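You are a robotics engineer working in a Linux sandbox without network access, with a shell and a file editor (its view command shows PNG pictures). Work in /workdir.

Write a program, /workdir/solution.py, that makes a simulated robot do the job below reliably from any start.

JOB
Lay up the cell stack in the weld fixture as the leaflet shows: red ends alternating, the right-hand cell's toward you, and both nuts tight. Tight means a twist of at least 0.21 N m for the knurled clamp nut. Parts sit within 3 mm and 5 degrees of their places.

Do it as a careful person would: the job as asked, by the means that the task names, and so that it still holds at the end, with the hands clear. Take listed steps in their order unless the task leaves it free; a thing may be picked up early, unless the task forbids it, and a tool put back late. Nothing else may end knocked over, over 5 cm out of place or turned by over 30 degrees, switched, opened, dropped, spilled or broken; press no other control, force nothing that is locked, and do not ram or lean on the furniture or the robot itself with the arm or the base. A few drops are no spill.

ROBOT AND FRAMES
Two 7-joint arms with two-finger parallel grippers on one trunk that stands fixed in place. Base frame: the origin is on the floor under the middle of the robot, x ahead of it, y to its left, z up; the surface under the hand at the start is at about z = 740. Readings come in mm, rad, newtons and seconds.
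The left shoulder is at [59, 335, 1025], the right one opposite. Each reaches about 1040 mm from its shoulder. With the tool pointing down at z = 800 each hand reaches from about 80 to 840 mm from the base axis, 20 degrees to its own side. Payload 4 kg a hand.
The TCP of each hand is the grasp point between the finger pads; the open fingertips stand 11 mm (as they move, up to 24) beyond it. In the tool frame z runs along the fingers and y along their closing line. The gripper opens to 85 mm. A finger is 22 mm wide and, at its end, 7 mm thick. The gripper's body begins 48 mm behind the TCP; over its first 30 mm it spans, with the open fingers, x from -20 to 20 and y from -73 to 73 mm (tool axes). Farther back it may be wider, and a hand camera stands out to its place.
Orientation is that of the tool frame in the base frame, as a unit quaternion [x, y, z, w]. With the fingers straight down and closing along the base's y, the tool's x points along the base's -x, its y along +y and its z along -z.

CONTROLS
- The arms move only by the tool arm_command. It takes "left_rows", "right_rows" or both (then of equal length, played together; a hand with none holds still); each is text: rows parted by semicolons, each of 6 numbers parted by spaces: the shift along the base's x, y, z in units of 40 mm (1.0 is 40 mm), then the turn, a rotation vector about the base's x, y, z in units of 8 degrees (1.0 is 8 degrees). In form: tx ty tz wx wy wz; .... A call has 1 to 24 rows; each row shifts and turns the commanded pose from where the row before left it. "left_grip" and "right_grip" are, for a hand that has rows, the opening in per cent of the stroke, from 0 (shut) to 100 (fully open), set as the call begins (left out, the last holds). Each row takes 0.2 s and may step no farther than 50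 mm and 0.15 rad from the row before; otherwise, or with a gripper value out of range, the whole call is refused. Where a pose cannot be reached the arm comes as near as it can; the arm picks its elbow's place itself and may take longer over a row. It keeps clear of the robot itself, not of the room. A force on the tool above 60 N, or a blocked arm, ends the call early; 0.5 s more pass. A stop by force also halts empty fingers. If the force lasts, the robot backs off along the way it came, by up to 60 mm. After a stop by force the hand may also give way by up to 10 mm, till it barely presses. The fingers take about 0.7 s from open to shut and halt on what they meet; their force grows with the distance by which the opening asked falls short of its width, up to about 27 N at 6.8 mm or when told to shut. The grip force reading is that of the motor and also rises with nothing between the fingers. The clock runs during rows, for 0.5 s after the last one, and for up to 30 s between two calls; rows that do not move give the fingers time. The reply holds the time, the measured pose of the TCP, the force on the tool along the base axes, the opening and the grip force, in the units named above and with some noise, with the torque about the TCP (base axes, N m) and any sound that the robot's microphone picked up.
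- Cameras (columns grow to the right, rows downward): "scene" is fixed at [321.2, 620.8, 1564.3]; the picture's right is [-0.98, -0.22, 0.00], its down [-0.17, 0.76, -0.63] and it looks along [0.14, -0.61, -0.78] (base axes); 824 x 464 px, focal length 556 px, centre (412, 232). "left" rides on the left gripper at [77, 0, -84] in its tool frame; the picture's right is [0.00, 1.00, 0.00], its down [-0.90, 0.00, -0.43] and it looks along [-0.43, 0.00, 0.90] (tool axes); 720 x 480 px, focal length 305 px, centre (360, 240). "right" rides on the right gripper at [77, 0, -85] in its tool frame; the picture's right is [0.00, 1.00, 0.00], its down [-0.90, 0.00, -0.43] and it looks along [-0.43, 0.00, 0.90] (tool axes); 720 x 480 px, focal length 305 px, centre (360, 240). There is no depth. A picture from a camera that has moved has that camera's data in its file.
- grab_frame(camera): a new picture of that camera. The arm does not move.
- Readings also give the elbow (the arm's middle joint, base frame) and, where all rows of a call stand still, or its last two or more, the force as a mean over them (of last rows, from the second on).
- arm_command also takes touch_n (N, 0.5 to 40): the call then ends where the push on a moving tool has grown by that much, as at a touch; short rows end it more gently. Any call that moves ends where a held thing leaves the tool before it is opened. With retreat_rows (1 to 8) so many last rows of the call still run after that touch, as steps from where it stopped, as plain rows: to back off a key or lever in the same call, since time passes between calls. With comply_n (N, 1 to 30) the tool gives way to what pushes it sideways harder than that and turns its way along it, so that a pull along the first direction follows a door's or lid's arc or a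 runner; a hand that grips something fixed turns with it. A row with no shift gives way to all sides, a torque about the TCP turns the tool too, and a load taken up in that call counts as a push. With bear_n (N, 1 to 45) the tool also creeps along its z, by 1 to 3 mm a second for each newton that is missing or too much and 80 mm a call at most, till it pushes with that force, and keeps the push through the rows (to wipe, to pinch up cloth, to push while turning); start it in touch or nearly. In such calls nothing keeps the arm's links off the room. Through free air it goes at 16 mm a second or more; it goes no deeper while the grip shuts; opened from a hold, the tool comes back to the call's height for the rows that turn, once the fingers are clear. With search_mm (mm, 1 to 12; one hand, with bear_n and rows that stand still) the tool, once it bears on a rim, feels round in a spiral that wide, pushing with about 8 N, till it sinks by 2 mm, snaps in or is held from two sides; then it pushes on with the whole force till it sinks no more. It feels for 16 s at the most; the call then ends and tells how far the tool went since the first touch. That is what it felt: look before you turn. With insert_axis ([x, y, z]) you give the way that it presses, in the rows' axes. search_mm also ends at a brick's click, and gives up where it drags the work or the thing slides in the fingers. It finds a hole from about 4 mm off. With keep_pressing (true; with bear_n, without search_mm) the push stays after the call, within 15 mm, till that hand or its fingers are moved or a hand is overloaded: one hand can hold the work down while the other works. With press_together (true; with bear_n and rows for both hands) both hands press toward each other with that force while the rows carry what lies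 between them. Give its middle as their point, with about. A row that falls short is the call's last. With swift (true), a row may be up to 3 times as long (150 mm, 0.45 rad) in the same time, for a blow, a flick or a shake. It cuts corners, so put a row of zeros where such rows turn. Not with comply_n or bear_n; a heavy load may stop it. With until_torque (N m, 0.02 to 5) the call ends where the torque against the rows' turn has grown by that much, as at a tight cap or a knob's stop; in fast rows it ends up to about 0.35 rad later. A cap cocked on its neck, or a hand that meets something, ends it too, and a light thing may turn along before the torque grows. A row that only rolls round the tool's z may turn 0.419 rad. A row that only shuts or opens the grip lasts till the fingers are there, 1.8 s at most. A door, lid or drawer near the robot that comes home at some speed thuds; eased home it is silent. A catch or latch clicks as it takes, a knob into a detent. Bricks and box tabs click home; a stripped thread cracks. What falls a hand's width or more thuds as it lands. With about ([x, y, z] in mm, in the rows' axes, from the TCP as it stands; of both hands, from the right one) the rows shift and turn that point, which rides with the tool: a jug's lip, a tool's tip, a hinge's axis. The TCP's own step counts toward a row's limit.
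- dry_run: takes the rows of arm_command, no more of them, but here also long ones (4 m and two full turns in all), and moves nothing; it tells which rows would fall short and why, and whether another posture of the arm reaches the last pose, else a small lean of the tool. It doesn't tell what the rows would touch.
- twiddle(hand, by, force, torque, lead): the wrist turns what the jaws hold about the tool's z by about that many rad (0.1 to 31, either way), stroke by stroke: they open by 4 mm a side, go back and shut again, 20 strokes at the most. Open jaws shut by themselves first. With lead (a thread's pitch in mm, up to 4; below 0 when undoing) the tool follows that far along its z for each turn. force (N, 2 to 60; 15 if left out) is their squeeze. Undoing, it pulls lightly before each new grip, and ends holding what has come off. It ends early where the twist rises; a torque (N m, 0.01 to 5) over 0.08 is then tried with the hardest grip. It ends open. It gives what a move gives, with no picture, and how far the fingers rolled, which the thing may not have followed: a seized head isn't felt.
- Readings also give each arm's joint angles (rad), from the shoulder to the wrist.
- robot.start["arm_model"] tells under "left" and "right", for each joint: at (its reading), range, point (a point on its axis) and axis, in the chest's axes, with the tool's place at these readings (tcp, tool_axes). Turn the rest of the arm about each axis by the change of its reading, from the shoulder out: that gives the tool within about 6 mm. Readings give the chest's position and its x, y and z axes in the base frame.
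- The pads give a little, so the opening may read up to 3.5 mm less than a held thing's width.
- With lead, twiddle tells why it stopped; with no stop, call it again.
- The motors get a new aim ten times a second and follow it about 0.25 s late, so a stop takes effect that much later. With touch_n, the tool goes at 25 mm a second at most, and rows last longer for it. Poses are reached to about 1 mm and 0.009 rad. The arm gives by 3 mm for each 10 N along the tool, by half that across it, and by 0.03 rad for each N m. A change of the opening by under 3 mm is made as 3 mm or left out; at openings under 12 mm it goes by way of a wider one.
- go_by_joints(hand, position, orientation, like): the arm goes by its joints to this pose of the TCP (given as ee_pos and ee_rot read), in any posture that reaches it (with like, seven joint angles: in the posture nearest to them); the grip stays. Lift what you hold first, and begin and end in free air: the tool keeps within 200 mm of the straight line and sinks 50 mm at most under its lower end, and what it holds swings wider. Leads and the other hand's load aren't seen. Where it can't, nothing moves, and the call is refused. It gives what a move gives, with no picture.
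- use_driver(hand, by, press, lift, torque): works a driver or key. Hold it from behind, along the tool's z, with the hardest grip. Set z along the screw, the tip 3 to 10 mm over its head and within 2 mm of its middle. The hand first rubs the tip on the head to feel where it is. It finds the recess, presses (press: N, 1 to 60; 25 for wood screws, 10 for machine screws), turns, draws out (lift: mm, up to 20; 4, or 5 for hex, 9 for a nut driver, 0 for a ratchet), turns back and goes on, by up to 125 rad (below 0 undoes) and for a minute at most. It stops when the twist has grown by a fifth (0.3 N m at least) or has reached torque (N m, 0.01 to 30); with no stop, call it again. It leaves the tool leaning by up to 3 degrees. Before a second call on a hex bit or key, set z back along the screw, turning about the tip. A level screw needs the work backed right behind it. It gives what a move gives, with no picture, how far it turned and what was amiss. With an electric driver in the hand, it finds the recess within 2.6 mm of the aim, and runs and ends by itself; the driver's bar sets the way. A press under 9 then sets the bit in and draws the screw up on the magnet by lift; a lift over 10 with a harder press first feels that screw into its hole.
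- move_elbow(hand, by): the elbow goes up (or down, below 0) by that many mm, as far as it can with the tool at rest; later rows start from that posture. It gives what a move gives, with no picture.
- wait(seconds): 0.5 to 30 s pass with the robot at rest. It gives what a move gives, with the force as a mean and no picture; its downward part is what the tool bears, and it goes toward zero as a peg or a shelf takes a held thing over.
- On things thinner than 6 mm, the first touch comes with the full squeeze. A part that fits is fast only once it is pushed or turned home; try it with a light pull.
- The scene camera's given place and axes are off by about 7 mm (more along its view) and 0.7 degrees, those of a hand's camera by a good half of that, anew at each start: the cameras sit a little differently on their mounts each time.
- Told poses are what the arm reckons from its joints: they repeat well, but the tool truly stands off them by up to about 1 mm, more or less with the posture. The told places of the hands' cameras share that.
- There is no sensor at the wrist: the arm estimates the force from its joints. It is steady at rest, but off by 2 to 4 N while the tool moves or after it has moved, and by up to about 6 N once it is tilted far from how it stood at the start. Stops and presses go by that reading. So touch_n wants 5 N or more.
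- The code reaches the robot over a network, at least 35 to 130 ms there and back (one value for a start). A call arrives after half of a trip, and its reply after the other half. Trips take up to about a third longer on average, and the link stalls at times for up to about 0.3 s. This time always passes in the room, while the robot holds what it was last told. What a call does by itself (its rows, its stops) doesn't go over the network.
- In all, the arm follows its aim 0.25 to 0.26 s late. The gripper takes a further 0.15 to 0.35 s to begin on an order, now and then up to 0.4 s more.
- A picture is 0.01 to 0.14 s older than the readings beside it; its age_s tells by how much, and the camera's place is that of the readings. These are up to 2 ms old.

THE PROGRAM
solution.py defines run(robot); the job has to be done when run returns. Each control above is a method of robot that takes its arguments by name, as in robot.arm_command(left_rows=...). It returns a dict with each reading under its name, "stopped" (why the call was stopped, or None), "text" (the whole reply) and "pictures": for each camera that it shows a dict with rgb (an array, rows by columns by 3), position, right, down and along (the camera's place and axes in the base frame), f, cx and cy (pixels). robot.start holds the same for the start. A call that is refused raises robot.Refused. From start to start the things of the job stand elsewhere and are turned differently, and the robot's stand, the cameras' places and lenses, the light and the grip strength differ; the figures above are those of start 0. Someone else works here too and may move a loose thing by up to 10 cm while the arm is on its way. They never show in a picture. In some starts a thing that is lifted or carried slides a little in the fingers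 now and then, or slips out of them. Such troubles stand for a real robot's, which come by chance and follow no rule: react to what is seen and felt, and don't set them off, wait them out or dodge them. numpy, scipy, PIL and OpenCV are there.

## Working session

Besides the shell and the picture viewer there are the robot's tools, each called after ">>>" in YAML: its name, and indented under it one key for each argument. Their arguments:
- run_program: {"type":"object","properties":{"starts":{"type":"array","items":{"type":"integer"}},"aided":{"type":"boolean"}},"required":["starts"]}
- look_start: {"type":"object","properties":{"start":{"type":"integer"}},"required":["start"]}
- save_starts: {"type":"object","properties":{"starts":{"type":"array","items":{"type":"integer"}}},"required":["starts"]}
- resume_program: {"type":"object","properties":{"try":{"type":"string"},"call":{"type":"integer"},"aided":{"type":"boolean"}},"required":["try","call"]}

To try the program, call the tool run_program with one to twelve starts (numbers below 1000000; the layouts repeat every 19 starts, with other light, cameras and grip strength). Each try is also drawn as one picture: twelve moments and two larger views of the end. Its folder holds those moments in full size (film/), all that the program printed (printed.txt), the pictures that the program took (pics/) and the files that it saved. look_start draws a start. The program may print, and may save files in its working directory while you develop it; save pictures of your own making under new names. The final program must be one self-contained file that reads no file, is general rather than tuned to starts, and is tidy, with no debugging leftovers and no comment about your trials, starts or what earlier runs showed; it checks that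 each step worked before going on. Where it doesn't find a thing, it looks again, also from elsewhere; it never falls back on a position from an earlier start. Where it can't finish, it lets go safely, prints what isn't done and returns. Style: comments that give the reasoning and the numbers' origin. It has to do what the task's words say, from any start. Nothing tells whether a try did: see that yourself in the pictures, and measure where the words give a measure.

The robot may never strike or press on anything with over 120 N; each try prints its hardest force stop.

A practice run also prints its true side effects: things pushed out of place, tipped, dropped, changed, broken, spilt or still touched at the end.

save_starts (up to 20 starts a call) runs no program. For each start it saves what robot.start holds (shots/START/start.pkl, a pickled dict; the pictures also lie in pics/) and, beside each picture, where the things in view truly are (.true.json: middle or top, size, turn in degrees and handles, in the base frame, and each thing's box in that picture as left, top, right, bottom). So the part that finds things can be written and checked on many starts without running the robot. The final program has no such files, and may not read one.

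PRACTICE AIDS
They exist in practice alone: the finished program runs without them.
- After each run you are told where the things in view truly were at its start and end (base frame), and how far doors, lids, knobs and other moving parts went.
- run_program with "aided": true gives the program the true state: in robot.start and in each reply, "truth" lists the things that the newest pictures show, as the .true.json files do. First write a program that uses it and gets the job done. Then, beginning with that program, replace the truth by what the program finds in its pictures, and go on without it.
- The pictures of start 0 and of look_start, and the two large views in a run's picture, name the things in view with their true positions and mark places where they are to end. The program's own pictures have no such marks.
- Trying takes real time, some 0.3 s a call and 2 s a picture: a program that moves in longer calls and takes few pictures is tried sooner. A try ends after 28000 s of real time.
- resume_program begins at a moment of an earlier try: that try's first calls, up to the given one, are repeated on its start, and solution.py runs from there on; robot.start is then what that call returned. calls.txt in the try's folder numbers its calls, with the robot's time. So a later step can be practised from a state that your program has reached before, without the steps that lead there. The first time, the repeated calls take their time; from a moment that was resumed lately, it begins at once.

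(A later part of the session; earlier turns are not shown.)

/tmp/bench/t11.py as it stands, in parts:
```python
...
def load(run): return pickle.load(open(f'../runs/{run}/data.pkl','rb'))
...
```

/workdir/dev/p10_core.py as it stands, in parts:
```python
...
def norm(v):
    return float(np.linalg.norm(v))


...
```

```bash
cd /workdir/dev; cat replay.py | head -80; cat p90_dbg.py; cat ../runs/036_start58/printed.txt | tail -30
```

```text
# replays a recorded try offline with the program that ran it, and keeps the inputs of every fit
from lib import *
import lib,sys,io,contextlib
from PIL import Image
class End(BaseException): pass
class Replay:
    class Refused(Exception): pass
    def __init__(s,run,stop=None):
        s.dir=f'{HERE}/../runs/{run}'; s.tape=pickle.load(open(s.dir+'/tape.pkl','rb')); s.i=0; s.stop=stop
        s.files=sorted((f for f in glob.glob(s.dir+'/pics/*.png') if not os.path.basename(f).startswith('000')),key=lambda f:int(os.path.basename(f).split('_')[0])); s.k=0
        s.start=s.tape[0][2]
        for c,p in s.start['pictures'].items(): p['file']=f'{s.dir}/pics/000_{c}.png'; p['rgb']=rgb(p['file'])
    def __getattr__(s,name):
        def call(**kw):
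            s.i+=1
            if s.i>=len(s.tape) or (s.stop and s.i>s.stop): raise End()
            n,k,r=s.tape[s.i]
            if n!=name: print('DIVERGED at',s.i,n,name,file=sys.stderr); raise End()
            if isinstance(r,str): raise s.Refused(r)
            r=dict(r)
            if r.get('pictures'):
                r['pictures']={c:dict(p,rgb=rgb(s.files[s.k]),file=s.files[s.k]) for c,p in r['pictures'].items()}; s.k+=1
            return r
        return call
def rgb(f): return np.array(Image.open(f).convert('RGB'))
KINDS={k.name:k for k in (*PARTS,*RACKS,FIXTURE,LEAFLET)}
def replay(run,stop=None,current=False,quiet=True):
    ns={}; exec(compile(open(f'{HERE}/../solution.py' if current else f'{HERE}/../runs/{run}/solution.py').read(),'sol','exec'),ns); fits=[]
    V=ns['View']; i0,c0,s0=V.__init__,V.correct,ns['settle']
    def init(s,p,w,e): s.raw=({k:v for k,v in p.items() if k!='rgb'},w); i0(s,p,w,e)
    def corr(s,e): s.err=np.array(e); c0(s,e)
    def settle(views,kind,T,spread,reach,others=(),about=None,**kw):
        out=s0(views,kind,T,spread,reach,others,about,**kw); by=sys._getframe(1).f_code.co_name
        if by=='best_fit': by=sys._getframe(2).f_code.co_name; by=sys._getframe(3).f_code.co_name if by=='refit' else by
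        if by not in('<genexpr>','sightings'): fits.append(dict(call=ns['CALLS'][0],by=by,views=[(*v.raw,v.err) for v in views],kind=kind.name,T=T,out=out[0],score=out[1],others=[(k.name,P) for k,P in others],about=about,spread=spread,reach=reach))
        return out
    V.__init__,V.correct,ns['settle']=init,corr,settle
    job=ns['Job'](ns['Recorder'](Replay(run,stop)))
    with contextlib.redirect_stdout(io.StringIO() if quiet else sys.stdout):
        try: job.do()
        except End: pass
        except ns['Trouble'] as t: print('Trouble',t)
    return job,fits,ns
def fits(run):
    f=f'{HERE}/../runs/{run}/fits.pkl'
    if not os.path.exists(f): pickle.dump(replay(run)[1],open(f,'wb'))
    F=pickle.load(open(f,'rb'))
    for f in F: f['run']=run; f['kind']=KINDS.get(f['kind']); f['others']=[(KINDS[k],P) for k,P in f['others'] if k in KINDS]
    return F
def files(run): return sorted((f for f in glob.glob(f'{HERE}/../runs/{run}/pics/*.png') if not os.path.basename(f).startswith('000')),key=lambda f:int(os.path.basename(f).split('_')[0]))
def view_of(run,p,w,e): return View(dict(p,rgb=rgb(p['file'] if 'n' not in p else files(run)[p['n']-1])),w,e)
def views(f): return [view_of(f['run'],*v) for v in f['views']]
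def notes(run):
    N=pickle.load(open(f'{HERE}/../runs/{run}/notes.pkl','rb'))
    for n in N: n['run']=run; n['kind']=KINDS[n['kind']]
    return N
def grid(ims,cols,scale=1):
    im=vs(*[hs(*ims[i:i+cols]) for i in range(0,len(ims),cols)])
    return cv2.resize(im,None,fx=scale,fy=scale,interpolation=cv2.INTER_AREA) if scale!=1 else im
def all_views(run):
    """lazy: {file number: (side, meta, width, errors, my call number)}"""
    tape=pickle.load(open(f'{HERE}/../runs/{run}/tape.pkl','rb')); S=pickle.load(open(f'{HERE}/../runs/{run}/snaps.pkl','rb'))
    s=S[max(S)]; err=dict(zip(('right','left'),[h[0] for h in s['hands']])); fs=files(run); out={}; k=0; w={'left':85,'right':85}
    n=sum(1 for t in tape[1:] if isinstance(t[2],dict) and t[2].get('pictures')); k=len(fs)-n
    for i,(name,kw,r) in enumerate(tape):
        if not isinstance(r,dict): continue
        for c in w: w[c]=r.get(c+'_width',w[c])
        if i and r.get('pictures'):
            for c,p in r['pictures'].items():
                if c!='scene': out[int(os.path.basename(fs[k]).split('_')[0])]=(c,dict(p,file=fs[k]),w[c],err[c],i,r.get('truth'))
                k+=1
    return out,S
def get_view(A,n): c,p,w,e,i,t=A[n]; v=View(dict(p,rgb=rgb(p['file'])),w,e); v.truth=t; return v
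def things_of(s): return [(KINDS[n],T) for n,T,*_ in s['things']]
def triangulate(views,pixels):
    M=np.zeros((3,3)); b=np.zeros(3)
    for v,p in zip(views,pixels):
        d=unit(v.camera[:3,:3]@np.r_[(np.array(p)-v.centre)/v.f,1]); P=np.eye(3)-np.outer(d,d); M+=P; b+=P@v.camera[:3,3]
    return np.linalg.solve(M,b)
def ortho(v,T,z,xr,yr,s=4):


import pickle, sys, time  # dbg
np.set_printoptions(precision=2, suppress=True, linewidth=200)
CALLS = [0, 0.0]
LOG, FITS, NOTES, PICS = [], [], [], [0, None]
def log(*a):
    if LOG: print('[%d %.0fs]' % tuple(CALLS), *a, file=LOG[0], flush=True)
    else: print('[%d %.0fs]' % tuple(CALLS), *a)
_i0, _c0, _s0 = View.__init__, View.correct, settle
def _vinit(s, p, w, e): s.raw = (dict({k: v for k, v in p.items() if k != 'rgb'}, n=p.get('n', PICS[0])), w); s.truth = PICS[1]; _i0(s, p, w, e)
def _vcorr(s, e): s.err = np.array(e); _c0(s, e)
View.__init__, View.correct = _vinit, _vcorr
def settle(views, kind, T, spread, reach, others=(), about=None):
    out = _s0(views, kind, T, spread, reach, others, about); f = sys._getframe(1)
    while f.f_code.co_name in ('best_fit', 'refit', '<listcomp>', '<genexpr>'): f = f.f_back
    if LOG and f.f_code.co_name != 'sightings':
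        FITS.append(dict(call=CALLS[0], by=f.f_code.co_name, views=[(*v.raw, v.err) for v in views], kind=kind.name, T=T, out=out[0], score=out[1], others=[(getattr(k, 'name', ''), P) for k, P in others], about=about, spread=spread, reach=reach))
    return out
def true_near(truth, kind, T):
    c = carry(T, (0, 0, (kind.height if kind is not CELL else 95) / 2))
    some = [t for t in (truth['things'] if isinstance(truth, dict) else truth or []) if kind.name in t['name']]
    t = min(some, key=lambda t: norm(t['centre'] - c), default=None)
    return (t['centre'] - c, t['tilt'], t['yaw']) if t and norm(t['centre'] - c) < 25 else None
def true_all(truth, kind): return [(t['centre'], t['tilt'], t['yaw']) for t in (truth['things'] if isinstance(truth, dict) else truth or []) if kind.name in t['name']]
def note(tag, move, view, **more):
    g, T = move.grasp, move.thing.pose
    NOTES.append(dict(tag=tag, call=CALLS[0], kind=g.kind.name, grasp=gshow(g), frame=g.frame, T=T, view=(*view.raw, view.err), truth=view.truth, **more))
    T = more.get('out', T); t = true_near(view.truth, g.kind, T)
    if t: log('  TRUTH', tag, 'off', (T @ g.frame)[:3, :3].T @ t[0], 'tilt', t[1], 'mine %.1f' % tilt_of(T))
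def gshow(g): return '%s side %s w %.0f depth %.1f lean %d' % (g.use, np.round([*g.side[:3, 3], *Rotation.from_matrix(g.side[:3, :3]).as_rotvec(degrees=True)]).astype(int), g.width, g.depth, g.lean)
def show(T): return '(%.2f %.2f %.2f | %.2f %.2f %.2f)' % (*T[:3, 3], *Rotation.from_matrix(T[:3, :3]).as_euler('ZYX', degrees=True)[::-1])
class Recorder:
    def __init__(self, robot):
        self.robot, self.start, self.tape, self.t0 = robot, robot.start, [], time.time()
        self.tape.append(('start', {}, self.thin(robot.start)))
        if type(robot).__name__ != 'Replay': LOG.append(open('log.txt', 'w'))
    def thin(self, r):
        r = dict(r)
        if r.get('pictures'): r['pictures'] = {c: {k: v for k, v in p.items() if k != 'rgb'} for c, p in r['pictures'].items()}
        return r
    def __getattr__(self, name):
        f = getattr(self.robot, name)
        if name == 'Refused': return f
        def call(**kw):
            try: r = f(**kw)
            except self.robot.Refused as e:
                self.tape.append((name, kw, str(e))); log('REFUSED', name, str(e)[:300]); raise
            self.tape.append((name, kw, self.thin(r))); CALLS[0] += 1; CALLS[1] = r.get('t', CALLS[1])
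            if r.get('pictures'): PICS[:] = PICS[0] + 1, r.get('truth')
            extra = [l for l in r['text'].splitlines() if 'sound' in l.lower() or 'heard' in l.lower() or 'microph' in l.lower()]
            if extra or (r.get('stopped') and 'touch_n' not in kw): log('   !!', name, r.get('stopped'), extra)
            return r
        return call
    def save(self):
        if type(self.robot).__name__ != 'Replay': pickle.dump(self.tape, open('tape.pkl', 'wb')); pickle.dump(FITS, open('fits.pkl', 'wb')); pickle.dump(NOTES, open('notes.pkl', 'wb'))
        log('real time', round(time.time() - self.t0), 'cpu', round(time.process_time()))
def state_of(job):
    things = job.bench.things
    return dict(things=[(t.kind.name, t.pose, t.loose) for t in things], bare=np.packbits(job.bench.bare),
                hands=[(h.errors, h.told_error, h.far_x, h.aim) for h in job.hands], busy=job.hands.index(job.busy),
                places=[things.index(p.move.thing) if p.move else None for p in job.places], call=CALLS[0], lost={k.name: v for k, v in job.bench.lost.items()})
def snapshot(job):
    if type(job.robot.robot).__name__ != 'Replay' and not job.busy.load:
        SNAPS[CALLS[0]] = state_of(job); pickle.dump(SNAPS, open('snaps.pkl', 'wb'))
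SNAPS = {}
def restore(job, s):
    kinds = {k.name: k for k in (*PARTS, *RACKS, FIXTURE, LEAFLET)}
    for name, T, loose, *_ in s['things']:
        job.bench.things.append(Thing(kinds[name], T, loose))
    job.bench.bare = np.unpackbits(s['bare'])[:job.bench.bare.size].reshape(job.bench.bare.shape).astype(bool)
    for h, v in zip(job.hands, s['hands']): h.errors, h.told_error, h.far_x, h.aim = v
    job.busy, job.fixture = job.hands[s['busy']], job.bench.of(FIXTURE)[0]
    for p, i in zip(job.places, s['places']):
        if i is not None:
            t = job.bench.things[i]; h = job.hands[0]; g = min(GRASPS[p.kind], key=lambda g: g.cost + strain(h, t.pose @ g.pose, p.kind))
            p.move = Move(0, h, g, t, shifted(min(p.seats(job.fixture.pose), key=lambda T: norm(turn_of(inv(T) @ t.pose))), p.thread * Z), p)
    for t in [t for t in job.bench.things if t.fallen]: job.bench.forget(t)
    for r, at in zip(RACKS, ((45.6, -260.2, 0), (35.4, 270, 0))):
        if not job.bench.of(r): job.bench.things.append(Thing(r, job.fixture.pose @ pose(at), False))
    job.bench.lost.update({kinds[k]: v if isinstance(v, list) else [v] for k, v in s.get('lost', {}).items() if len(v)})
    job.survey = lambda: None
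VERBOSE = False
Trouble: the separator slipped out of the fingers
Trouble: the pressure plate slipped out of the fingers
Trouble: the cell slipped out of the fingers
Trouble: the clamp nut slipped out of the fingers
solution.py:2512: UserWarning: Gimbal lock detected. Setting third angle to zero since it is not possible to uniquely determine all angles.
  self.advance(places)
Trouble: the clamp nut had to be pushed from where it lay
Trouble: the black pole lug slipped out of the fingers
The stack is laid up and both nuts are tight.
```

```bash
cd /workdir/dev; cat > t76.py <<'E'
# truth history of a kind: t76.py RUN name
import sys,pickle,numpy as np
run,name=sys.argv[1:3]
lo,hi=(map(int,sys.argv[3:5]) if len(sys.argv)>3 else (0,99999))
tape=pickle.load(open(f'../runs/{run}/tape.pkl','rb'))
last={}; c=0
for i,(n,kw,r) in enumerate(tape):
    if not isinstance(r,dict): continue
    c+= i>0
    t=r.get('truth')
    if not t: continue
    for th in (t['things'] if isinstance(t,dict) else t):
        if name in th['name']:
            cur=(np.array(th['centre']),th['tilt'],th['yaw'])
            ok=[v for v in last.get(th['name'],[]) if np.linalg.norm(v[0]-cur[0])<1.1 and abs(v[1]-cur[1])<2]
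            if not ok:
                if lo<=c<=hi: print(c,th['name'],np.round(cur[0],1),cur[1],cur[2])
                last[th['name']]=(last.get(th['name'],[])+[cur])[-5:]
E
python3 t76.py 036_start58 separator | tail -30
```

```text
73 insulating separator [462. -66. 873.] 0 -90.0
75 insulating separator [497. -65. 856.] 0 -90.0
75 insulating separator [ 542. -326.  786.] 2 -90.0
75 insulating separator [ 542. -364.  786.] 2 -90.0
77 insulating separator [496. -65. 851.] 0 -90.0
79 insulating separator [497. -65. 849.] 0 -90.0
81 insulating separator [498. -65. 794.] 0 -90.0
98 insulating separator [ 542. -326.  816.] 2 -90.0
99 insulating separator [ 542. -326.  932.] 2 -90.0
99 insulating separator [ 542. -364.  786.] 2 -90.0
100 insulating separator [462. -35. 930.] 0 -90.0
101 insulating separator [462. -35. 872.] 0 -90.0
102 insulating separator [498. -65. 794.] 0 -90.0
103 insulating separator [497. -34. 855.] 0 -90.0
105 insulating separator [497. -34. 852.] 0 -90.0
105 insulating separator [ 542. -364.  786.] 2 -90.0
107 insulating separator [497. -34. 848.] 0 -90.0
109 insulating separator [497. -34. 794.] 0 -90.0
110 insulating separator [498. -65. 794.] 0 -90.0
126 insulating separator [ 541. -364.  816.] 2 -90.0
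127 insulating separator [ 541. -364.  931.] 2 -90.0
128 insulating separator [462. -95. 931.] 0 -90.0
129 insulating separator [462. -96. 873.] 0 -90.0
130 insulating separator [497. -34. 794.] 0 -90.0
131 insulating separator [498. -65. 794.] 0 -90.0
131 insulating separator [497. -95. 856.] 0 -90.0
133 insulating separator [497. -95. 851.] 0 -90.0
135 insulating separator [497. -95. 794.] 0 -90.0
508 insulating separator [498. -65. 799.] 3 -90.0
508 insulating separator [497. -35. 794.] 0 -90.0
```

```bash
cd /workdir/dev; python3 - <<'E'
import pickle,numpy as np
tape=pickle.load(open('../runs/036_start58/tape.pkl','rb'))
c=0
for i,(n,kw,r) in enumerate(tape):
    if not isinstance(r,dict): continue
    c+= i>0
    t=r.get('truth')
    if not t or c<200: continue
    for th in (t['things'] if isinstance(t,dict) else t):
        if 'separator' in th['name'] and abs(th['centre'][1]+65)<5: print(c,th['centre'],th['tilt'],end=' | ')
E
```

```text
200 [498.0, -65.0, 794.0] 0 | 201 [498.0, -65.0, 794.0] 0 | 202 [498.0, -65.0, 794.0] 0 | 203 [498.0, -65.0, 794.0] 0 | 204 [498.0, -65.0, 794.0] 0 | 205 [498.0, -65.0, 794.0] 0 | 206 [498.0, -65.0, 794.0] 0 | 207 [498.0, -65.0, 794.0] 0 | 208 [498.0, -65.0, 794.0] 0 | 209 [498.0, -65.0, 794.0] 0 | 210 [498.0, -65.0, 794.0] 0 | 211 [498.0, -65.0, 794.0] 0 | 212 [498.0, -65.0, 794.0] 0 | 213 [498.0, -65.0, 794.0] 0 | 214 [498.0, -65.0, 794.0] 0 | 215 [498.0, -65.0, 794.0] 0 | 216 [498.0, -65.0, 794.0] 0 | 217 [498.0, -65.0, 794.0] 0 | 218 [498.0, -65.0, 794.0] 0 | 219 [498.0, -65.0, 794.0] 0 | 220 [498.0, -65.0, 794.0] 0 | 221 [498.0, -65.0, 794.0] 0 | 222 [498.0, -65.0, 794.0] 0 | 223 [498.0, -65.0, 794.0] 0 | 224 [498.0, -65.0, 794.0] 0 | 225 [498.0, -65.0, 794.0] 0 | 226 [498.0, -65.0, 794.0] 0 | 227 [498.0, -65.0, 794.0] 0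 | 228 [498.0, -65.0, 794.0] 0 | 229 [498.0, -65.0, 794.0] 0 | 230 [498.0, -65.0, 794.0] 0 | 231 [498.0, -65.0, 794.0] 0 | 232 [498.0, -65.0, 794.0] 0 | 233 [498.0, -65.0, 794.0] 0 | 234 [498.0, -65.0, 794.0] 0 | 235 [498.0, -65.0, 794.0] 0 | 236 [498.0, -65.0, 794.0] 0 | 237 [498.0, -65.0, 794.0] 0 | 238 [498.0, -65.0, 794.0] 0 | 239 [498.0, -65.0, 794.0] 0 | 240 [498.0, -65.0, 794.0] 0 | 241 [498.0, -65.0, 794.0] 0 | 242 [498.0, -65.0, 794.0] 0 | 243 [498.0, -65.0, 794.0] 0 | 244 [498.0, -65.0, 794.0] 0 | 245 [498.0, -65.0, 794.0] 0 | 246 [498.0, -65.0, 794.0] 0 | 247 [498.0, -65.0, 794.0] 0 | 248 [498.0, -65.0, 794.0] 0 | 249 [498.0, -65.0, 794.0] 0 | 250 [498.0, -65.0, 794.0] 0 | 251 [498.0, -65.0, 794.0] 0 | 252 [498.0, -65.0, 794.0] 0 | 253 [498.0, -65.0, 794.0] 0 | 254 [498.0, -65.0, 794.0] 0 | 255 [498.0, -65.0, 794.0] 0 | 256 [498.0, -65.0, 794.0] 0 | 257 [498.0, -65.0, 794.0] 0 | 258 [498.0, -65.0, 794.0] 0 | 259 [498.0, -65.0, 794.0] 0 | 260 [498.0, -65.0, 794.0] 0 | 261 [498.0, -65.0, 794.0] 0 | 262 [498.0, -65.0, 794.0] 0 | 263 [498.0, -65.0, 794.0] 0 | 264 [498.0, -65.0, 794.0] 0 | 265 [498.0, -65.0, 794.0] 0 | 266 [498.0, -65.0, 794.0] 0 | 267 [498.0, -65.0, 794.0] 0 | 268 [498.0, -65.0, 794.0] 0 | 269 [498.0, -65.0, 794.0] 0 | 270 [498.0, -65.0, 794.0] 0 | 271 [498.0, -65.0, 794.0] 0 | 272 [498.0, -65.0, 794.0] 0 | 273 [498.0, -65.0, 794.0] 0 | 274 [498.0, -65.0, 794.0] 0 | 275 [498.0, -65.0, 794.0] 0 | 276 [498.0, -65.0, 794.0] 0 | 277 [498.0, -65.0, 794.0] 0 | 278 [498.0, -65.0, 794.0] 0 | 279 [498.0, -65.0, 794.0] 0 | 280 [498.0, -65.0, 794.0] 0 | 281 [498.0, -65.0, 794.0] 0 | 282 [498.0, -65.0, 794.0] 0 | 283 [498.0, -65.0, 794.0] 0 | 284 [498.0, -65.0, 794.0] 0 | 285 [498.0, -65.0, 794.0] 0 | 286 [498.0, -65.0, 794.0] 0 | 287 [498.0, -65.0, 794.0] 0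 | 288 [498.0, -65.0, 794.0] 0 | 289 [498.0, -65.0, 794.0] 0 | 290 [498.0, -65.0, 794.0] 0 | 291 [498.0, -65.0, 794.0] 0 | 292 [498.0, -65.0, 794.0] 0 | 293 [498.0, -65.0, 794.0] 0 | 294 [498.0, -65.0, 794.0] 0 | 295 [498.0, -65.0, 794.0] 0 | 296 [498.0, -65.0, 794.0] 0 | 297 [498.0, -65.0, 794.0] 0 | 298 [498.0, -65.0, 794.0] 0 | 299 [498.0, -65.0, 794.0] 0 | 300 [498.0, -65.0, 794.0] 0 | 301 [498.0, -65.0, 794.0] 0 | 302 [498.0, -65.0, 794.0] 0 | 303 [498.0, -65.0, 794.0] 0 | 304 [498.0, -65.0, 794.0] 0 | 305 [498.0, -65.0, 794.0] 0 | 306 [498.0, -65.0, 794.0] 0 | 307 [498.0, -65.0, 794.0] 0 | 308 [498.0, -65.0, 794.0] 0 | 309 [498.0, -65.0, 794.0] 0 | 310 [498.0, -65.0, 794.0] 0 | 311 [498.0, -65.0, 794.0] 0 | 312 [498.0, -65.0, 794.0] 0 | 313 [498.0, -65.0, 794.0] 0 | 314 [498.0, -65.0, 794.0] 0 | 315 [498.0, -65.0, 794.0] 0 | 316 [498.0, -65.0, 794.0] 0 | 317 [498.0, -65.0, 794.0] 0 | 318 [498.0, -65.0, 794.0] 0 | 319 [498.0, -65.0, 794.0] 0 | 320 [498.0, -65.0, 794.0] 0 | 321 [498.0, -65.0, 794.0] 0 | 322 [498.0, -65.0, 794.0] 0 | 323 [498.0, -65.0, 794.0] 0 | 324 [498.0, -65.0, 794.0] 0 | 325 [498.0, -65.0, 794.0] 0 | 326 [498.0, -65.0, 794.0] 0 | 327 [498.0, -65.0, 794.0] 0 | 328 [498.0, -65.0, 794.0] 0 | 329 [498.0, -65.0, 794.0] 0 | 330 [498.0, -65.0, 794.0] 0 | 331 [498.0, -65.0, 794.0] 0 | 332 [498.0, -65.0, 794.0] 0 | 333 [498.0, -65.0, 794.0] 0 | 334 [498.0, -65.0, 794.0] 0 | 335 [498.0, -65.0, 794.0] 0 | 336 [498.0, -65.0, 794.0] 0 | 337 [498.0, -65.0, 794.0] 0 | 338 [498.0, -65.0, 794.0] 0 | 339 [498.0, -65.0, 794.0] 0 | 340 [498.0, -65.0, 794.0] 0 | 341 [498.0, -65.0, 794.0] 0 | 342 [498.0, -65.0, 794.0] 0 | 343 [498.0, -65.0, 794.0] 0 | 344 [498.0, -65.0, 794.0] 0 | 345 [498.0, -65.0, 794.0] 0 | 346 [498.0, -65.0, 794.0] 0 | 347 [498.0, -65.0, 794.0] 0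 | 348 [498.0, -65.0, 794.0] 0 | 349 [498.0, -65.0, 794.0] 0 | 350 [498.0, -65.0, 794.0] 0 | 351 [498.0, -65.0, 794.0] 0 | 352 [498.0, -65.0, 794.0] 0 | 353 [498.0, -65.0, 794.0] 0 | 354 [498.0, -65.0, 794.0] 0 | 355 [498.0, -65.0, 794.0] 0 | 356 [498.0, -65.0, 794.0] 0 | 357 [498.0, -65.0, 794.0] 0 | 358 [498.0, -65.0, 794.0] 0 | 359 [498.0, -65.0, 794.0] 0 | 360 [498.0, -65.0, 794.0] 0 | 361 [498.0, -65.0, 794.0] 0 | 362 [498.0, -65.0, 794.0] 0 | 363 [498.0, -65.0, 794.0] 0 | 364 [498.0, -65.0, 794.0] 0 | 365 [498.0, -65.0, 794.0] 0 | 366 [498.0, -65.0, 794.0] 0 | 367 [498.0, -65.0, 794.0] 0 | 368 [498.0, -65.0, 794.0] 0 | 369 [498.0, -65.0, 794.0] 0 | 370 [498.0, -65.0, 794.0] 0 | 371 [498.0, -65.0, 794.0] 0 | 372 [498.0, -65.0, 794.0] 0 | 373 [498.0, -65.0, 794.0] 0 | 374 [498.0, -65.0, 794.0] 0 | 375 [498.0, -65.0, 794.0] 0 | 376 [498.0, -65.0, 794.0] 0 | 377 [498.0, -65.0, 794.0] 0 | 378 [498.0, -65.0, 794.0] 0 | 379 [498.0, -65.0, 794.0] 0 | 380 [498.0, -65.0, 794.0] 0 | 381 [498.0, -65.0, 794.0] 0 | 382 [498.0, -65.0, 794.0] 0 | 383 [498.0, -65.0, 794.0] 0 | 384 [498.0, -65.0, 794.0] 0 | 385 [498.0, -65.0, 794.0] 0 | 386 [498.0, -65.0, 794.0] 0 | 387 [498.0, -65.0, 794.0] 0 | 388 [498.0, -65.0, 794.0] 0 | 389 [498.0, -65.0, 794.0] 0 | 390 [498.0, -65.0, 794.0] 0 | 391 [498.0, -65.0, 794.0] 0 | 392 [498.0, -65.0, 794.0] 0 | 393 [498.0, -65.0, 794.0] 0 | 394 [498.0, -65.0, 794.0] 0 | 395 [498.0, -65.0, 794.0] 0 | 396 [498.0, -65.0, 794.0] 0 | 397 [498.0, -65.0, 794.0] 0 | 398 [498.0, -65.0, 794.0] 0 | 399 [498.0, -65.0, 794.0] 0 | 400 [498.0, -65.0, 794.0] 0 | 401 [498.0, -65.0, 794.0] 0 | 402 [498.0, -65.0, 794.0] 0 | 403 [498.0, -65.0, 794.0] 0 | 404 [498.0, -65.0, 794.0] 0 | 405 [498.0, -65.0, 794.0] 0 | 406 [498.0, -65.0, 794.0] 0 | 407 [498.0, -65.0, 794.0] 0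 | 408 [498.0, -65.0, 794.0] 0 | 409 [498.0, -65.0, 794.0] 0 | 410 [498.0, -65.0, 794.0] 0 | 411 [498.0, -65.0, 794.0] 0 | 412 [498.0, -65.0, 794.0] 0 | 413 [498.0, -65.0, 794.0] 0 | 414 [498.0, -65.0, 794.0] 0 | 415 [498.0, -65.0, 794.0] 0 | 416 [498.0, -65.0, 794.0] 0 | 417 [498.0, -65.0, 794.0] 0 | 418 [498.0, -65.0, 794.0] 0 | 419 [498.0, -65.0, 794.0] 0 | 420 [498.0, -65.0, 794.0] 0 | 421 [498.0, -65.0, 794.0] 0 | 422 [498.0, -65.0, 794.0] 0 | 423 [498.0, -65.0, 794.0] 0 | 424 [498.0, -65.0, 794.0] 0 | 425 [498.0, -65.0, 794.0] 0 | 426 [498.0, -65.0, 794.0] 0 | 427 [498.0, -65.0, 794.0] 0 | 428 [498.0, -65.0, 794.0] 0 | 429 [498.0, -65.0, 794.0] 0 | 430 [498.0, -65.0, 794.0] 0 | 431 [498.0, -65.0, 794.0] 0 | 432 [498.0, -65.0, 794.0] 0 | 433 [498.0, -65.0, 794.0] 0 | 434 [498.0, -65.0, 794.0] 0 | 435 [498.0, -65.0, 794.0] 0 | 436 [498.0, -65.0, 794.0] 0 | 437 [498.0, -65.0, 794.0] 0 | 438 [498.0, -65.0, 794.0] 0 | 439 [498.0, -65.0, 794.0] 0 | 440 [498.0, -65.0, 794.0] 0 | 441 [498.0, -65.0, 794.0] 0 | 442 [498.0, -65.0, 794.0] 0 | 443 [498.0, -65.0, 794.0] 0 | 444 [498.0, -65.0, 794.0] 0 | 445 [498.0, -65.0, 794.0] 0 | 446 [498.0, -65.0, 794.0] 0 | 447 [498.0, -65.0, 794.0] 0 | 448 [498.0, -65.0, 794.0] 0 | 449 [498.0, -65.0, 794.0] 0 | 450 [498.0, -65.0, 794.0] 0 | 451 [498.0, -65.0, 794.0] 0 | 452 [498.0, -65.0, 794.0] 0 | 453 [498.0, -65.0, 794.0] 0 | 454 [498.0, -65.0, 794.0] 0 | 455 [498.0, -65.0, 794.0] 0 | 456 [498.0, -65.0, 794.0] 0 | 457 [498.0, -65.0, 794.0] 0 | 458 [498.0, -65.0, 794.0] 0 | 459 [498.0, -65.0, 794.0] 0 | 460 [498.0, -65.0, 794.0] 0 | 461 [498.0, -65.0, 794.0] 0 | 462 [498.0, -65.0, 794.0] 0 | 463 [498.0, -65.0, 794.0] 0 | 464 [498.0, -65.0, 794.0] 0 | 465 [498.0, -65.0, 794.0] 0 | 466 [498.0, -65.0, 794.0] 0 | 467 [498.0, -65.0, 794.0] 0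 | 468 [498.0, -65.0, 794.0] 0 | 469 [498.0, -65.0, 794.0] 0 | 470 [498.0, -65.0, 794.0] 0 | 471 [498.0, -65.0, 794.0] 0 | 472 [498.0, -65.0, 794.0] 0 | 473 [498.0, -65.0, 794.0] 0 | 474 [498.0, -65.0, 794.0] 0 | 475 [498.0, -65.0, 794.0] 0 | 476 [498.0, -65.0, 794.0] 0 | 477 [498.0, -65.0, 794.0] 0 | 478 [498.0, -65.0, 794.0] 0 | 479 [498.0, -65.0, 794.0] 0 | 480 [498.0, -65.0, 794.0] 0 | 481 [498.0, -65.0, 794.0] 0 | 482 [498.0, -65.0, 794.0] 0 | 483 [498.0, -65.0, 794.0] 0 | 484 [498.0, -65.0, 794.0] 0 | 485 [498.0, -65.0, 794.0] 0 | 486 [498.0, -65.0, 794.0] 0 | 487 [498.0, -65.0, 794.0] 0 | 488 [498.0, -65.0, 794.0] 0 | 489 [498.0, -65.0, 794.0] 0 | 490 [498.0, -65.0, 794.0] 0 | 491 [498.0, -65.0, 794.0] 0 | 492 [498.0, -65.0, 794.0] 0 | 493 [498.0, -65.0, 794.0] 0 | 494 [498.0, -65.0, 794.0] 0 | 495 [498.0, -65.0, 794.0] 0 | 496 [498.0, -65.0, 794.0] 0 | 497 [498.0, -65.0, 794.0] 0 | 498 [498.0, -65.0, 794.0] 0 | 499 [498.0, -65.0, 794.0] 0 | 500 [498.0, -65.0, 794.0] 0 | 501 [498.0, -65.0, 794.0] 0 | 502 [498.0, -65.0, 794.0] 0 | 503 [498.0, -65.0, 794.0] 0 | 504 [498.0, -65.0, 794.0] 0 | 505 [498.0, -65.0, 794.0] 0 | 506 [498.0, -65.0, 794.0] 0 | 507 [498.0, -65.0, 794.0] 0 | 508 [498.0, -65.0, 799.0] 3 | 509 [498.0, -65.0, 799.0] 3 | 510 [498.0, -65.0, 799.0] 3 | 511 [498.0, -65.0, 799.0] 3 | 512 [498.0, -65.0, 799.0] 3 | 513 [498.0, -65.0, 799.0] 3 | 514 [498.0, -65.0, 799.0] 3 | 515 [498.0, -65.0, 799.0] 3 | 516 [498.0, -65.0, 799.0] 3 | 517 [498.0, -65.0, 799.0] 3 | 518 [498.0, -65.0, 799.0] 3 | 519 [498.0, -65.0, 799.0] 3 | 520 [498.0, -65.0, 799.0] 3 | 521 [498.0, -65.0, 799.0] 3 | 522 [498.0, -65.0, 799.0] 3 | 523 [498.0, -65.0, 799.0] 3 | 524 [498.0, -65.0, 799.0] 3 | 525 [498.0, -65.0, 799.0] 3 | 526 [498.0, -65.0, 799.0] 3 | 527 [498.0, -65.0, 799.0] 3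 | 528 [498.0, -65.0, 799.0] 3 | 529 [498.0, -65.0, 799.0] 3 | 530 [498.0, -65.0, 799.0] 3 | 531 [498.0, -65.0, 799.0] 3 | 532 [498.0, -65.0, 799.0] 3 | 533 [498.0, -65.0, 799.0] 3 | 534 [498.0, -65.0, 799.0] 3 | 535 [498.0, -65.0, 799.0] 3 | 536 [498.0, -65.0, 799.0] 3 | 537 [498.0, -65.0, 799.0] 3 | 538 [498.0, -65.0, 799.0] 3 | 539 [498.0, -65.0, 799.0] 3 | 540 [498.0, -65.0, 799.0] 3 | 541 [498.0, -65.0, 799.0] 3 | 542 [498.0, -65.0, 799.0] 3 | 543 [498.0, -65.0, 799.0] 3 | 544 [498.0, -65.0, 799.0] 3 | 545 [498.0, -65.0, 799.0] 3 | 546 [498.0, -65.0, 799.0] 3 | 547 [498.0, -65.0, 799.0] 3 | 548 [498.0, -65.0, 799.0] 3 | 549 [498.0, -65.0, 799.0] 3 | 550 [498.0, -65.0, 799.0] 3 | 551 [498.0, -65.0, 799.0] 3 | 552 [498.0, -65.0, 799.0] 3 | 553 [498.0, -65.0, 799.0] 3 | 554 [498.0, -65.0, 799.0] 3 | 555 [498.0, -65.0, 799.0] 3 | 556 [498.0, -65.0, 799.0] 3 | 557 [498.0, -65.0, 799.0] 3 | 558 [498.0, -65.0, 799.0] 3 | 559 [498.0, -65.0, 799.0] 3 | 560 [498.0, -65.0, 799.0] 3 | 561 [498.0, -65.0, 799.0] 3 | 562 [498.0, -65.0, 799.0] 3 | 563 [498.0, -65.0, 799.0] 3 | 564 [498.0, -65.0, 799.0] 3 | 565 [498.0, -65.0, 799.0] 3 | 566 [498.0, -65.0, 799.0] 3 | 567 [498.0, -65.0, 799.0] 3 | 568 [498.0, -65.0, 799.0] 3 | 569 [498.0, -65.0, 799.0] 3 | 570 [498.0, -65.0, 799.0] 3 | 571 [498.0, -65.0, 799.0] 3 | 572 [498.0, -65.0, 799.0] 3 | 573 [498.0, -65.0, 799.0] 3 | 574 [498.0, -65.0, 799.0] 3 | 575 [498.0, -65.0, 799.0] 3 | 576 [498.0, -65.0, 799.0] 3 | 577 [498.0, -65.0, 799.0] 3 | 578 [498.0, -65.0, 799.0] 3 | 579 [498.0, -65.0, 799.0] 3 | 580 [498.0, -65.0, 799.0] 3 | 581 [498.0, -65.0, 799.0] 3 | 582 [498.0, -65.0, 799.0] 3 | 583 [498.0, -65.0, 799.0] 3 | 584 [498.0, -65.0, 799.0] 3 | 585 [498.0, -65.0, 799.0] 3 | 586 [498.0, -65.0, 799.0] 3 | 587 [498.0, -65.0, 799.0] 3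 | 588 [498.0, -65.0, 799.0] 3 | 589 [498.0, -65.0, 799.0] 3 | 590 [498.0, -65.0, 799.0] 3 | 591 [498.0, -65.0, 799.0] 3 | 592 [498.0, -65.0, 799.0] 3 | 593 [498.0, -65.0, 799.0] 3 | 594 [498.0, -65.0, 799.0] 3 | 595 [498.0, -65.0, 799.0] 3 | 596 [498.0, -65.0, 799.0] 3 | 597 [498.0, -65.0, 799.0] 3 | 598 [498.0, -65.0, 799.0] 3 | 599 [498.0, -65.0, 799.0] 3 | 600 [498.0, -65.0, 799.0] 3 | 601 [498.0, -65.0, 799.0] 3 | 602 [498.0, -65.0, 799.0] 3 | 603 [498.0, -65.0, 799.0] 3 | 604 [498.0, -65.0, 799.0] 3 | 605 [498.0, -65.0, 799.0] 3 | 606 [498.0, -65.0, 799.0] 3 | 607 [498.0, -65.0, 799.0] 3 | 608 [498.0, -65.0, 799.0] 3 | 609 [498.0, -65.0, 799.0] 3 | 610 [498.0, -65.0, 799.0] 3 | 611 [498.0, -65.0, 799.0] 3 | 612 [498.0, -65.0, 799.0] 3 | 613 [498.0, -65.0, 799.0] 3 | 614 [498.0, -65.0, 799.0] 3 | 615 [498.0, -65.0, 799.0] 3 | 616 [498.0, -65.0, 799.0] 3 | 617 [498.0, -65.0, 799.0] 3 | 618 [498.0, -65.0, 799.0] 3 | 619 [498.0, -65.0, 799.0] 3 | 620 [498.0, -65.0, 799.0] 3 | 621 [498.0, -65.0, 799.0] 3 | 622 [498.0, -65.0, 799.0] 3 | 623 [498.0, -65.0, 799.0] 3 | 624 [498.0, -65.0, 799.0] 3 | 625 [498.0, -65.0, 799.0] 3 | 626 [498.0, -65.0, 799.0] 3 | 627 [498.0, -65.0, 799.0] 3 | 628 [498.0, -65.0, 799.0] 3 | 629 [498.0, -65.0, 799.0] 3 | 630 [498.0, -65.0, 799.0] 3 | 631 [498.0, -65.0, 799.0] 3 | 632 [498.0, -65.0, 799.0] 3 | 633 [498.0, -65.0, 799.0] 3 | 634 [498.0, -65.0, 799.0] 3 | 635 [498.0, -65.0, 799.0] 3 | 636 [498.0, -65.0, 799.0] 3 | 637 [498.0, -65.0, 799.0] 3 | 638 [498.0, -65.0, 799.0] 3 | 639 [498.0, -65.0, 799.0] 3 | 640 [498.0, -65.0, 799.0] 3 | 641 [498.0, -65.0, 799.0] 3 | 642 [498.0, -65.0, 799.0] 3 | 643 [498.0, -65.0, 799.0] 3 | 644 [498.0, -65.0, 799.0] 3 | 645 [498.0, -65.0, 799.0] 3 | 646 [498.0, -65.0, 799.0] 3 | 647 [498.0, -65.0, 799.0] 3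 | 648 [498.0, -65.0, 799.0] 3 | 649 [498.0, -65.0, 799.0] 3 | 650 [498.0, -65.0, 799.0] 3 | 651 [498.0, -65.0, 799.0] 3 | 652 [498.0, -65.0, 799.0] 3 | 653 [498.0, -65.0, 799.0] 3 | 654 [498.0, -65.0, 799.0] 3 | 655 [498.0, -65.0, 799.0] 3 | 656 [498.0, -65.0, 799.0] 3 | 657 [498.0, -65.0, 799.0] 3 | 658 [498.0, -65.0, 799.0] 3 | 659 [498.0, -65.0, 799.0] 3 | 660 [498.0, -65.0, 799.0] 3 | 661 [498.0, -65.0, 799.0] 3 | 662 [498.0, -65.0, 799.0] 3 | 663 [498.0, -65.0, 799.0] 3 | 664 [498.0, -65.0, 799.0] 3 | 665 [498.0, -65.0, 799.0] 3 | 666 [498.0, -65.0, 799.0] 3 | 667 [498.0, -65.0, 799.0] 3 | 668 [498.0, -65.0, 799.0] 3 | 669 [498.0, -65.0, 799.0] 3 | 670 [498.0, -65.0, 799.0] 3 | 671 [498.0, -65.0, 799.0] 3 | 672 [498.0, -65.0, 799.0] 3 | 673 [498.0, -65.0, 799.0] 3 | 674 [498.0, -65.0, 799.0] 3 | 675 [498.0, -65.0, 799.0] 3 | 676 [498.0, -65.0, 799.0] 3 | 677 [498.0, -65.0, 799.0] 3 | 678 [498.0, -65.0, 799.0] 3 | 679 [498.0, -65.0, 799.0] 3 | 680 [498.0, -65.0, 799.0] 3 | 681 [498.0, -65.0, 799.0] 3 | 682 [498.0, -65.0, 799.0] 3 | 683 [498.0, -65.0, 799.0] 3 | 684 [498.0, -65.0, 799.0] 3 | 685 [498.0, -65.0, 799.0] 3 | 686 [498.0, -65.0, 799.0] 3 | 687 [498.0, -65.0, 799.0] 3 | 688 [498.0, -65.0, 799.0] 3 | 689 [498.0, -65.0, 799.0] 3 | 690 [498.0, -65.0, 799.0] 3 | 691 [498.0, -65.0, 799.0] 3 | 692 [498.0, -65.0, 799.0] 3 | 693 [498.0, -65.0, 799.0] 3 | 694 [498.0, -65.0, 799.0] 3 | 695 [498.0, -65.0, 799.0] 3 | 696 [498.0, -65.0, 799.0] 3 | 697 [498.0, -65.0, 799.0] 3 | 698 [498.0, -65.0, 799.0] 3 | 699 [498.0, -65.0, 799.0] 3 | 700 [498.0, -65.0, 799.0] 3 | 701 [498.0, -65.0, 799.0] 3 | 702 [498.0, -65.0, 799.0] 3 | 703 [498.0, -65.0, 799.0] 3 | 704 [498.0, -65.0, 799.0] 3 | 705 [498.0, -65.0, 799.0] 3 | 706 [498.0, -65.0, 799.0] 3 | 707 [498.0, -65.0, 799.0] 3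 | 708 [498.0, -65.0, 799.0] 3 | 709 [498.0, -65.0, 799.0] 3 | 710 [498.0, -65.0, 799.0] 3 | 711 [498.0, -65.0, 799.0] 3 | 712 [498.0, -65.0, 799.0] 3 | 713 [498.0, -65.0, 799.0] 3 | 714 [498.0, -65.0, 799.0] 3 | 715 [498.0, -65.0, 799.0] 3 | 716 [498.0, -65.0, 799.0] 3 | 717 [498.0, -65.0, 799.0] 3 | 718 [498.0, -65.0, 799.0] 3 | 719 [498.0, -65.0, 799.0] 3 | 720 [498.0, -65.0, 799.0] 3 | 721 [498.0, -65.0, 799.0] 3 | 722 [498.0, -65.0, 799.0] 3 | 723 [498.0, -65.0, 799.0] 3 | 724 [498.0, -65.0, 799.0] 3 | 725 [498.0, -65.0, 799.0] 3 | 726 [498.0, -65.0, 799.0] 3 | 727 [498.0, -65.0, 799.0] 3 | 728 [498.0, -65.0, 799.0] 3 | 729 [498.0, -65.0, 799.0] 3 | 730 [498.0, -65.0, 799.0] 3 | 731 [498.0, -65.0, 799.0] 3 | 732 [498.0, -65.0, 799.0] 3 | 733 [498.0, -65.0, 799.0] 3 | 734 [498.0, -65.0, 799.0] 3 | 735 [498.0, -65.0, 799.0] 3 | 736 [498.0, -65.0, 799.0] 3 | 737 [498.0, -65.0, 799.0] 3 | 738 [498.0, -65.0, 799.0] 3 | 739 [498.0, -65.0, 799.0] 3 | 740 [498.0, -65.0, 799.0] 3 | 741 [498.0, -65.0, 799.0] 3 | 742 [498.0, -65.0, 799.0] 3 | 743 [498.0, -65.0, 799.0] 3 | 744 [498.0, -65.0, 799.0] 3 | 745 [498.0, -65.0, 799.0] 3 | 746 [498.0, -65.0, 799.0] 3 | 747 [498.0, -65.0, 799.0] 3 | 748 [498.0, -65.0, 799.0] 3 | 749 [498.0, -65.0, 799.0] 3 | 750 [498.0, -65.0, 799.0] 3 | 751 [498.0, -65.0, 799.0] 3 | 752 [498.0, -65.0, 799.0] 3 | 753 [498.0, -65.0, 799.0] 3 | 754 [498.0, -65.0, 799.0] 3 | 755 [498.0, -65.0, 799.0] 3 | 756 [498.0, -65.0, 799.0] 3 | 757 [498.0, -65.0, 799.0] 3 | 758 [498.0, -65.0, 799.0] 3 | 759 [498.0, -65.0, 799.0] 3 | 760 [498.0, -65.0, 799.0] 3 | 761 [498.0, -65.0, 799.0] 3 | 762 [498.0, -65.0, 799.0] 3 | 763 [498.0, -65.0, 799.0] 3 | 764 [498.0, -65.0, 799.0] 3 | 765 [498.0, -65.0, 799.0] 3 | 766 [498.0, -65.0, 799.0] 3 | 767 [498.0, -65.0, 799.0] 3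 | 768 [498.0, -65.0, 799.0] 3 | 769 [498.0, -65.0, 799.0] 3 | 770 [498.0, -65.0, 799.0] 3 | 771 [498.0, -65.0, 799.0] 3 | 772 [498.0, -65.0, 799.0] 3 | 773 [498.0, -65.0, 799.0] 3 | 774 [498.0, -65.0, 799.0] 3 | 775 [498.0, -65.0, 799.0] 3 | 776 [498.0, -65.0, 799.0] 3 | 777 [498.0, -65.0, 799.0] 3 | 778 [498.0, -65.0, 799.0] 3 | 779 [498.0, -65.0, 799.0] 3 | 780 [498.0, -65.0, 799.0] 3 | 781 [498.0, -65.0, 799.0] 3 | 782 [498.0, -65.0, 799.0] 3 | 783 [498.0, -65.0, 799.0] 3 | 784 [498.0, -65.0, 799.0] 3 | 785 [498.0, -65.0, 799.0] 3 | 786 [498.0, -65.0, 799.0] 3 | 787 [498.0, -65.0, 799.0] 3 | 788 [498.0, -65.0, 799.0] 3 | 789 [498.0, -65.0, 799.0] 3 | 790 [498.0, -65.0, 799.0] 3 | 791 [498.0, -65.0, 799.0] 3 | 792 [498.0, -65.0, 799.0] 3 | 793 [498.0, -65.0, 799.0] 3 | 794 [498.0, -65.0, 799.0] 3 | 795 [498.0, -65.0, 799.0] 3 | 796 [498.0, -65.0, 799.0] 3 | 797 [498.0, -65.0, 799.0] 3 | 798 [498.0, -65.0, 799.0] 3 | 799 [498.0, -65.0, 799.0] 3 | 800 [498.0, -65.0, 799.0] 3 | 801 [498.0, -65.0, 799.0] 3 | 802 [498.0, -65.0, 799.0] 3 | 803 [498.0, -65.0, 799.0] 3 | 804 [498.0, -65.0, 799.0] 3 | 805 [498.0, -65.0, 799.0] 3 | 806 [498.0, -65.0, 799.0] 3 | 807 [498.0, -65.0, 799.0] 3 | 808 [498.0, -65.0, 799.0] 3 | 809 [498.0, -65.0, 799.0] 3 | 810 [498.0, -65.0, 799.0] 3 | 811 [498.0, -65.0, 799.0] 3 | 812 [498.0, -65.0, 799.0] 3 | 813 [498.0, -65.0, 799.0] 3 | 814 [498.0, -65.0, 799.0] 3 | 815 [498.0, -65.0, 799.0] 3 | 816 [498.0, -65.0, 799.0] 3 | 817 [498.0, -65.0, 799.0] 3 | 818 [498.0, -65.0, 799.0] 3 | 819 [498.0, -65.0, 799.0] 3 | 820 [498.0, -65.0, 799.0] 3 | 821 [498.0, -65.0, 799.0] 3 | 822 [498.0, -65.0, 799.0] 3 | 823 [498.0, -65.0, 799.0] 3 | 824 [498.0, -65.0, 799.0] 3 | 825 [498.0, -65.0, 799.0] 3 | 826 [498.0, -65.0, 799.0] 3 | 827 [498.0, -65.0, 799.0] 3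 | 828 [498.0, -65.0, 799.0] 3 | 829 [498.0, -65.0, 799.0] 3 | 830 [498.0, -65.0, 799.0] 3 | 831 [498.0, -65.0, 799.0] 3 | 832 [498.0, -65.0, 799.0] 3 | 833 [498.0, -65.0, 799.0] 3 | 834 [498.0, -65.0, 799.0] 3 | 835 [498.0, -65.0, 799.0] 3 | 836 [498.0, -65.0, 799.0] 3 | 837 [498.0, -65.0, 799.0] 3 | 838 [498.0, -65.0, 799.0] 3 | 839 [498.0, -65.0, 799.0] 3 | 840 [498.0, -65.0, 799.0] 3 | 841 [498.0, -65.0, 799.0] 3 | 
```

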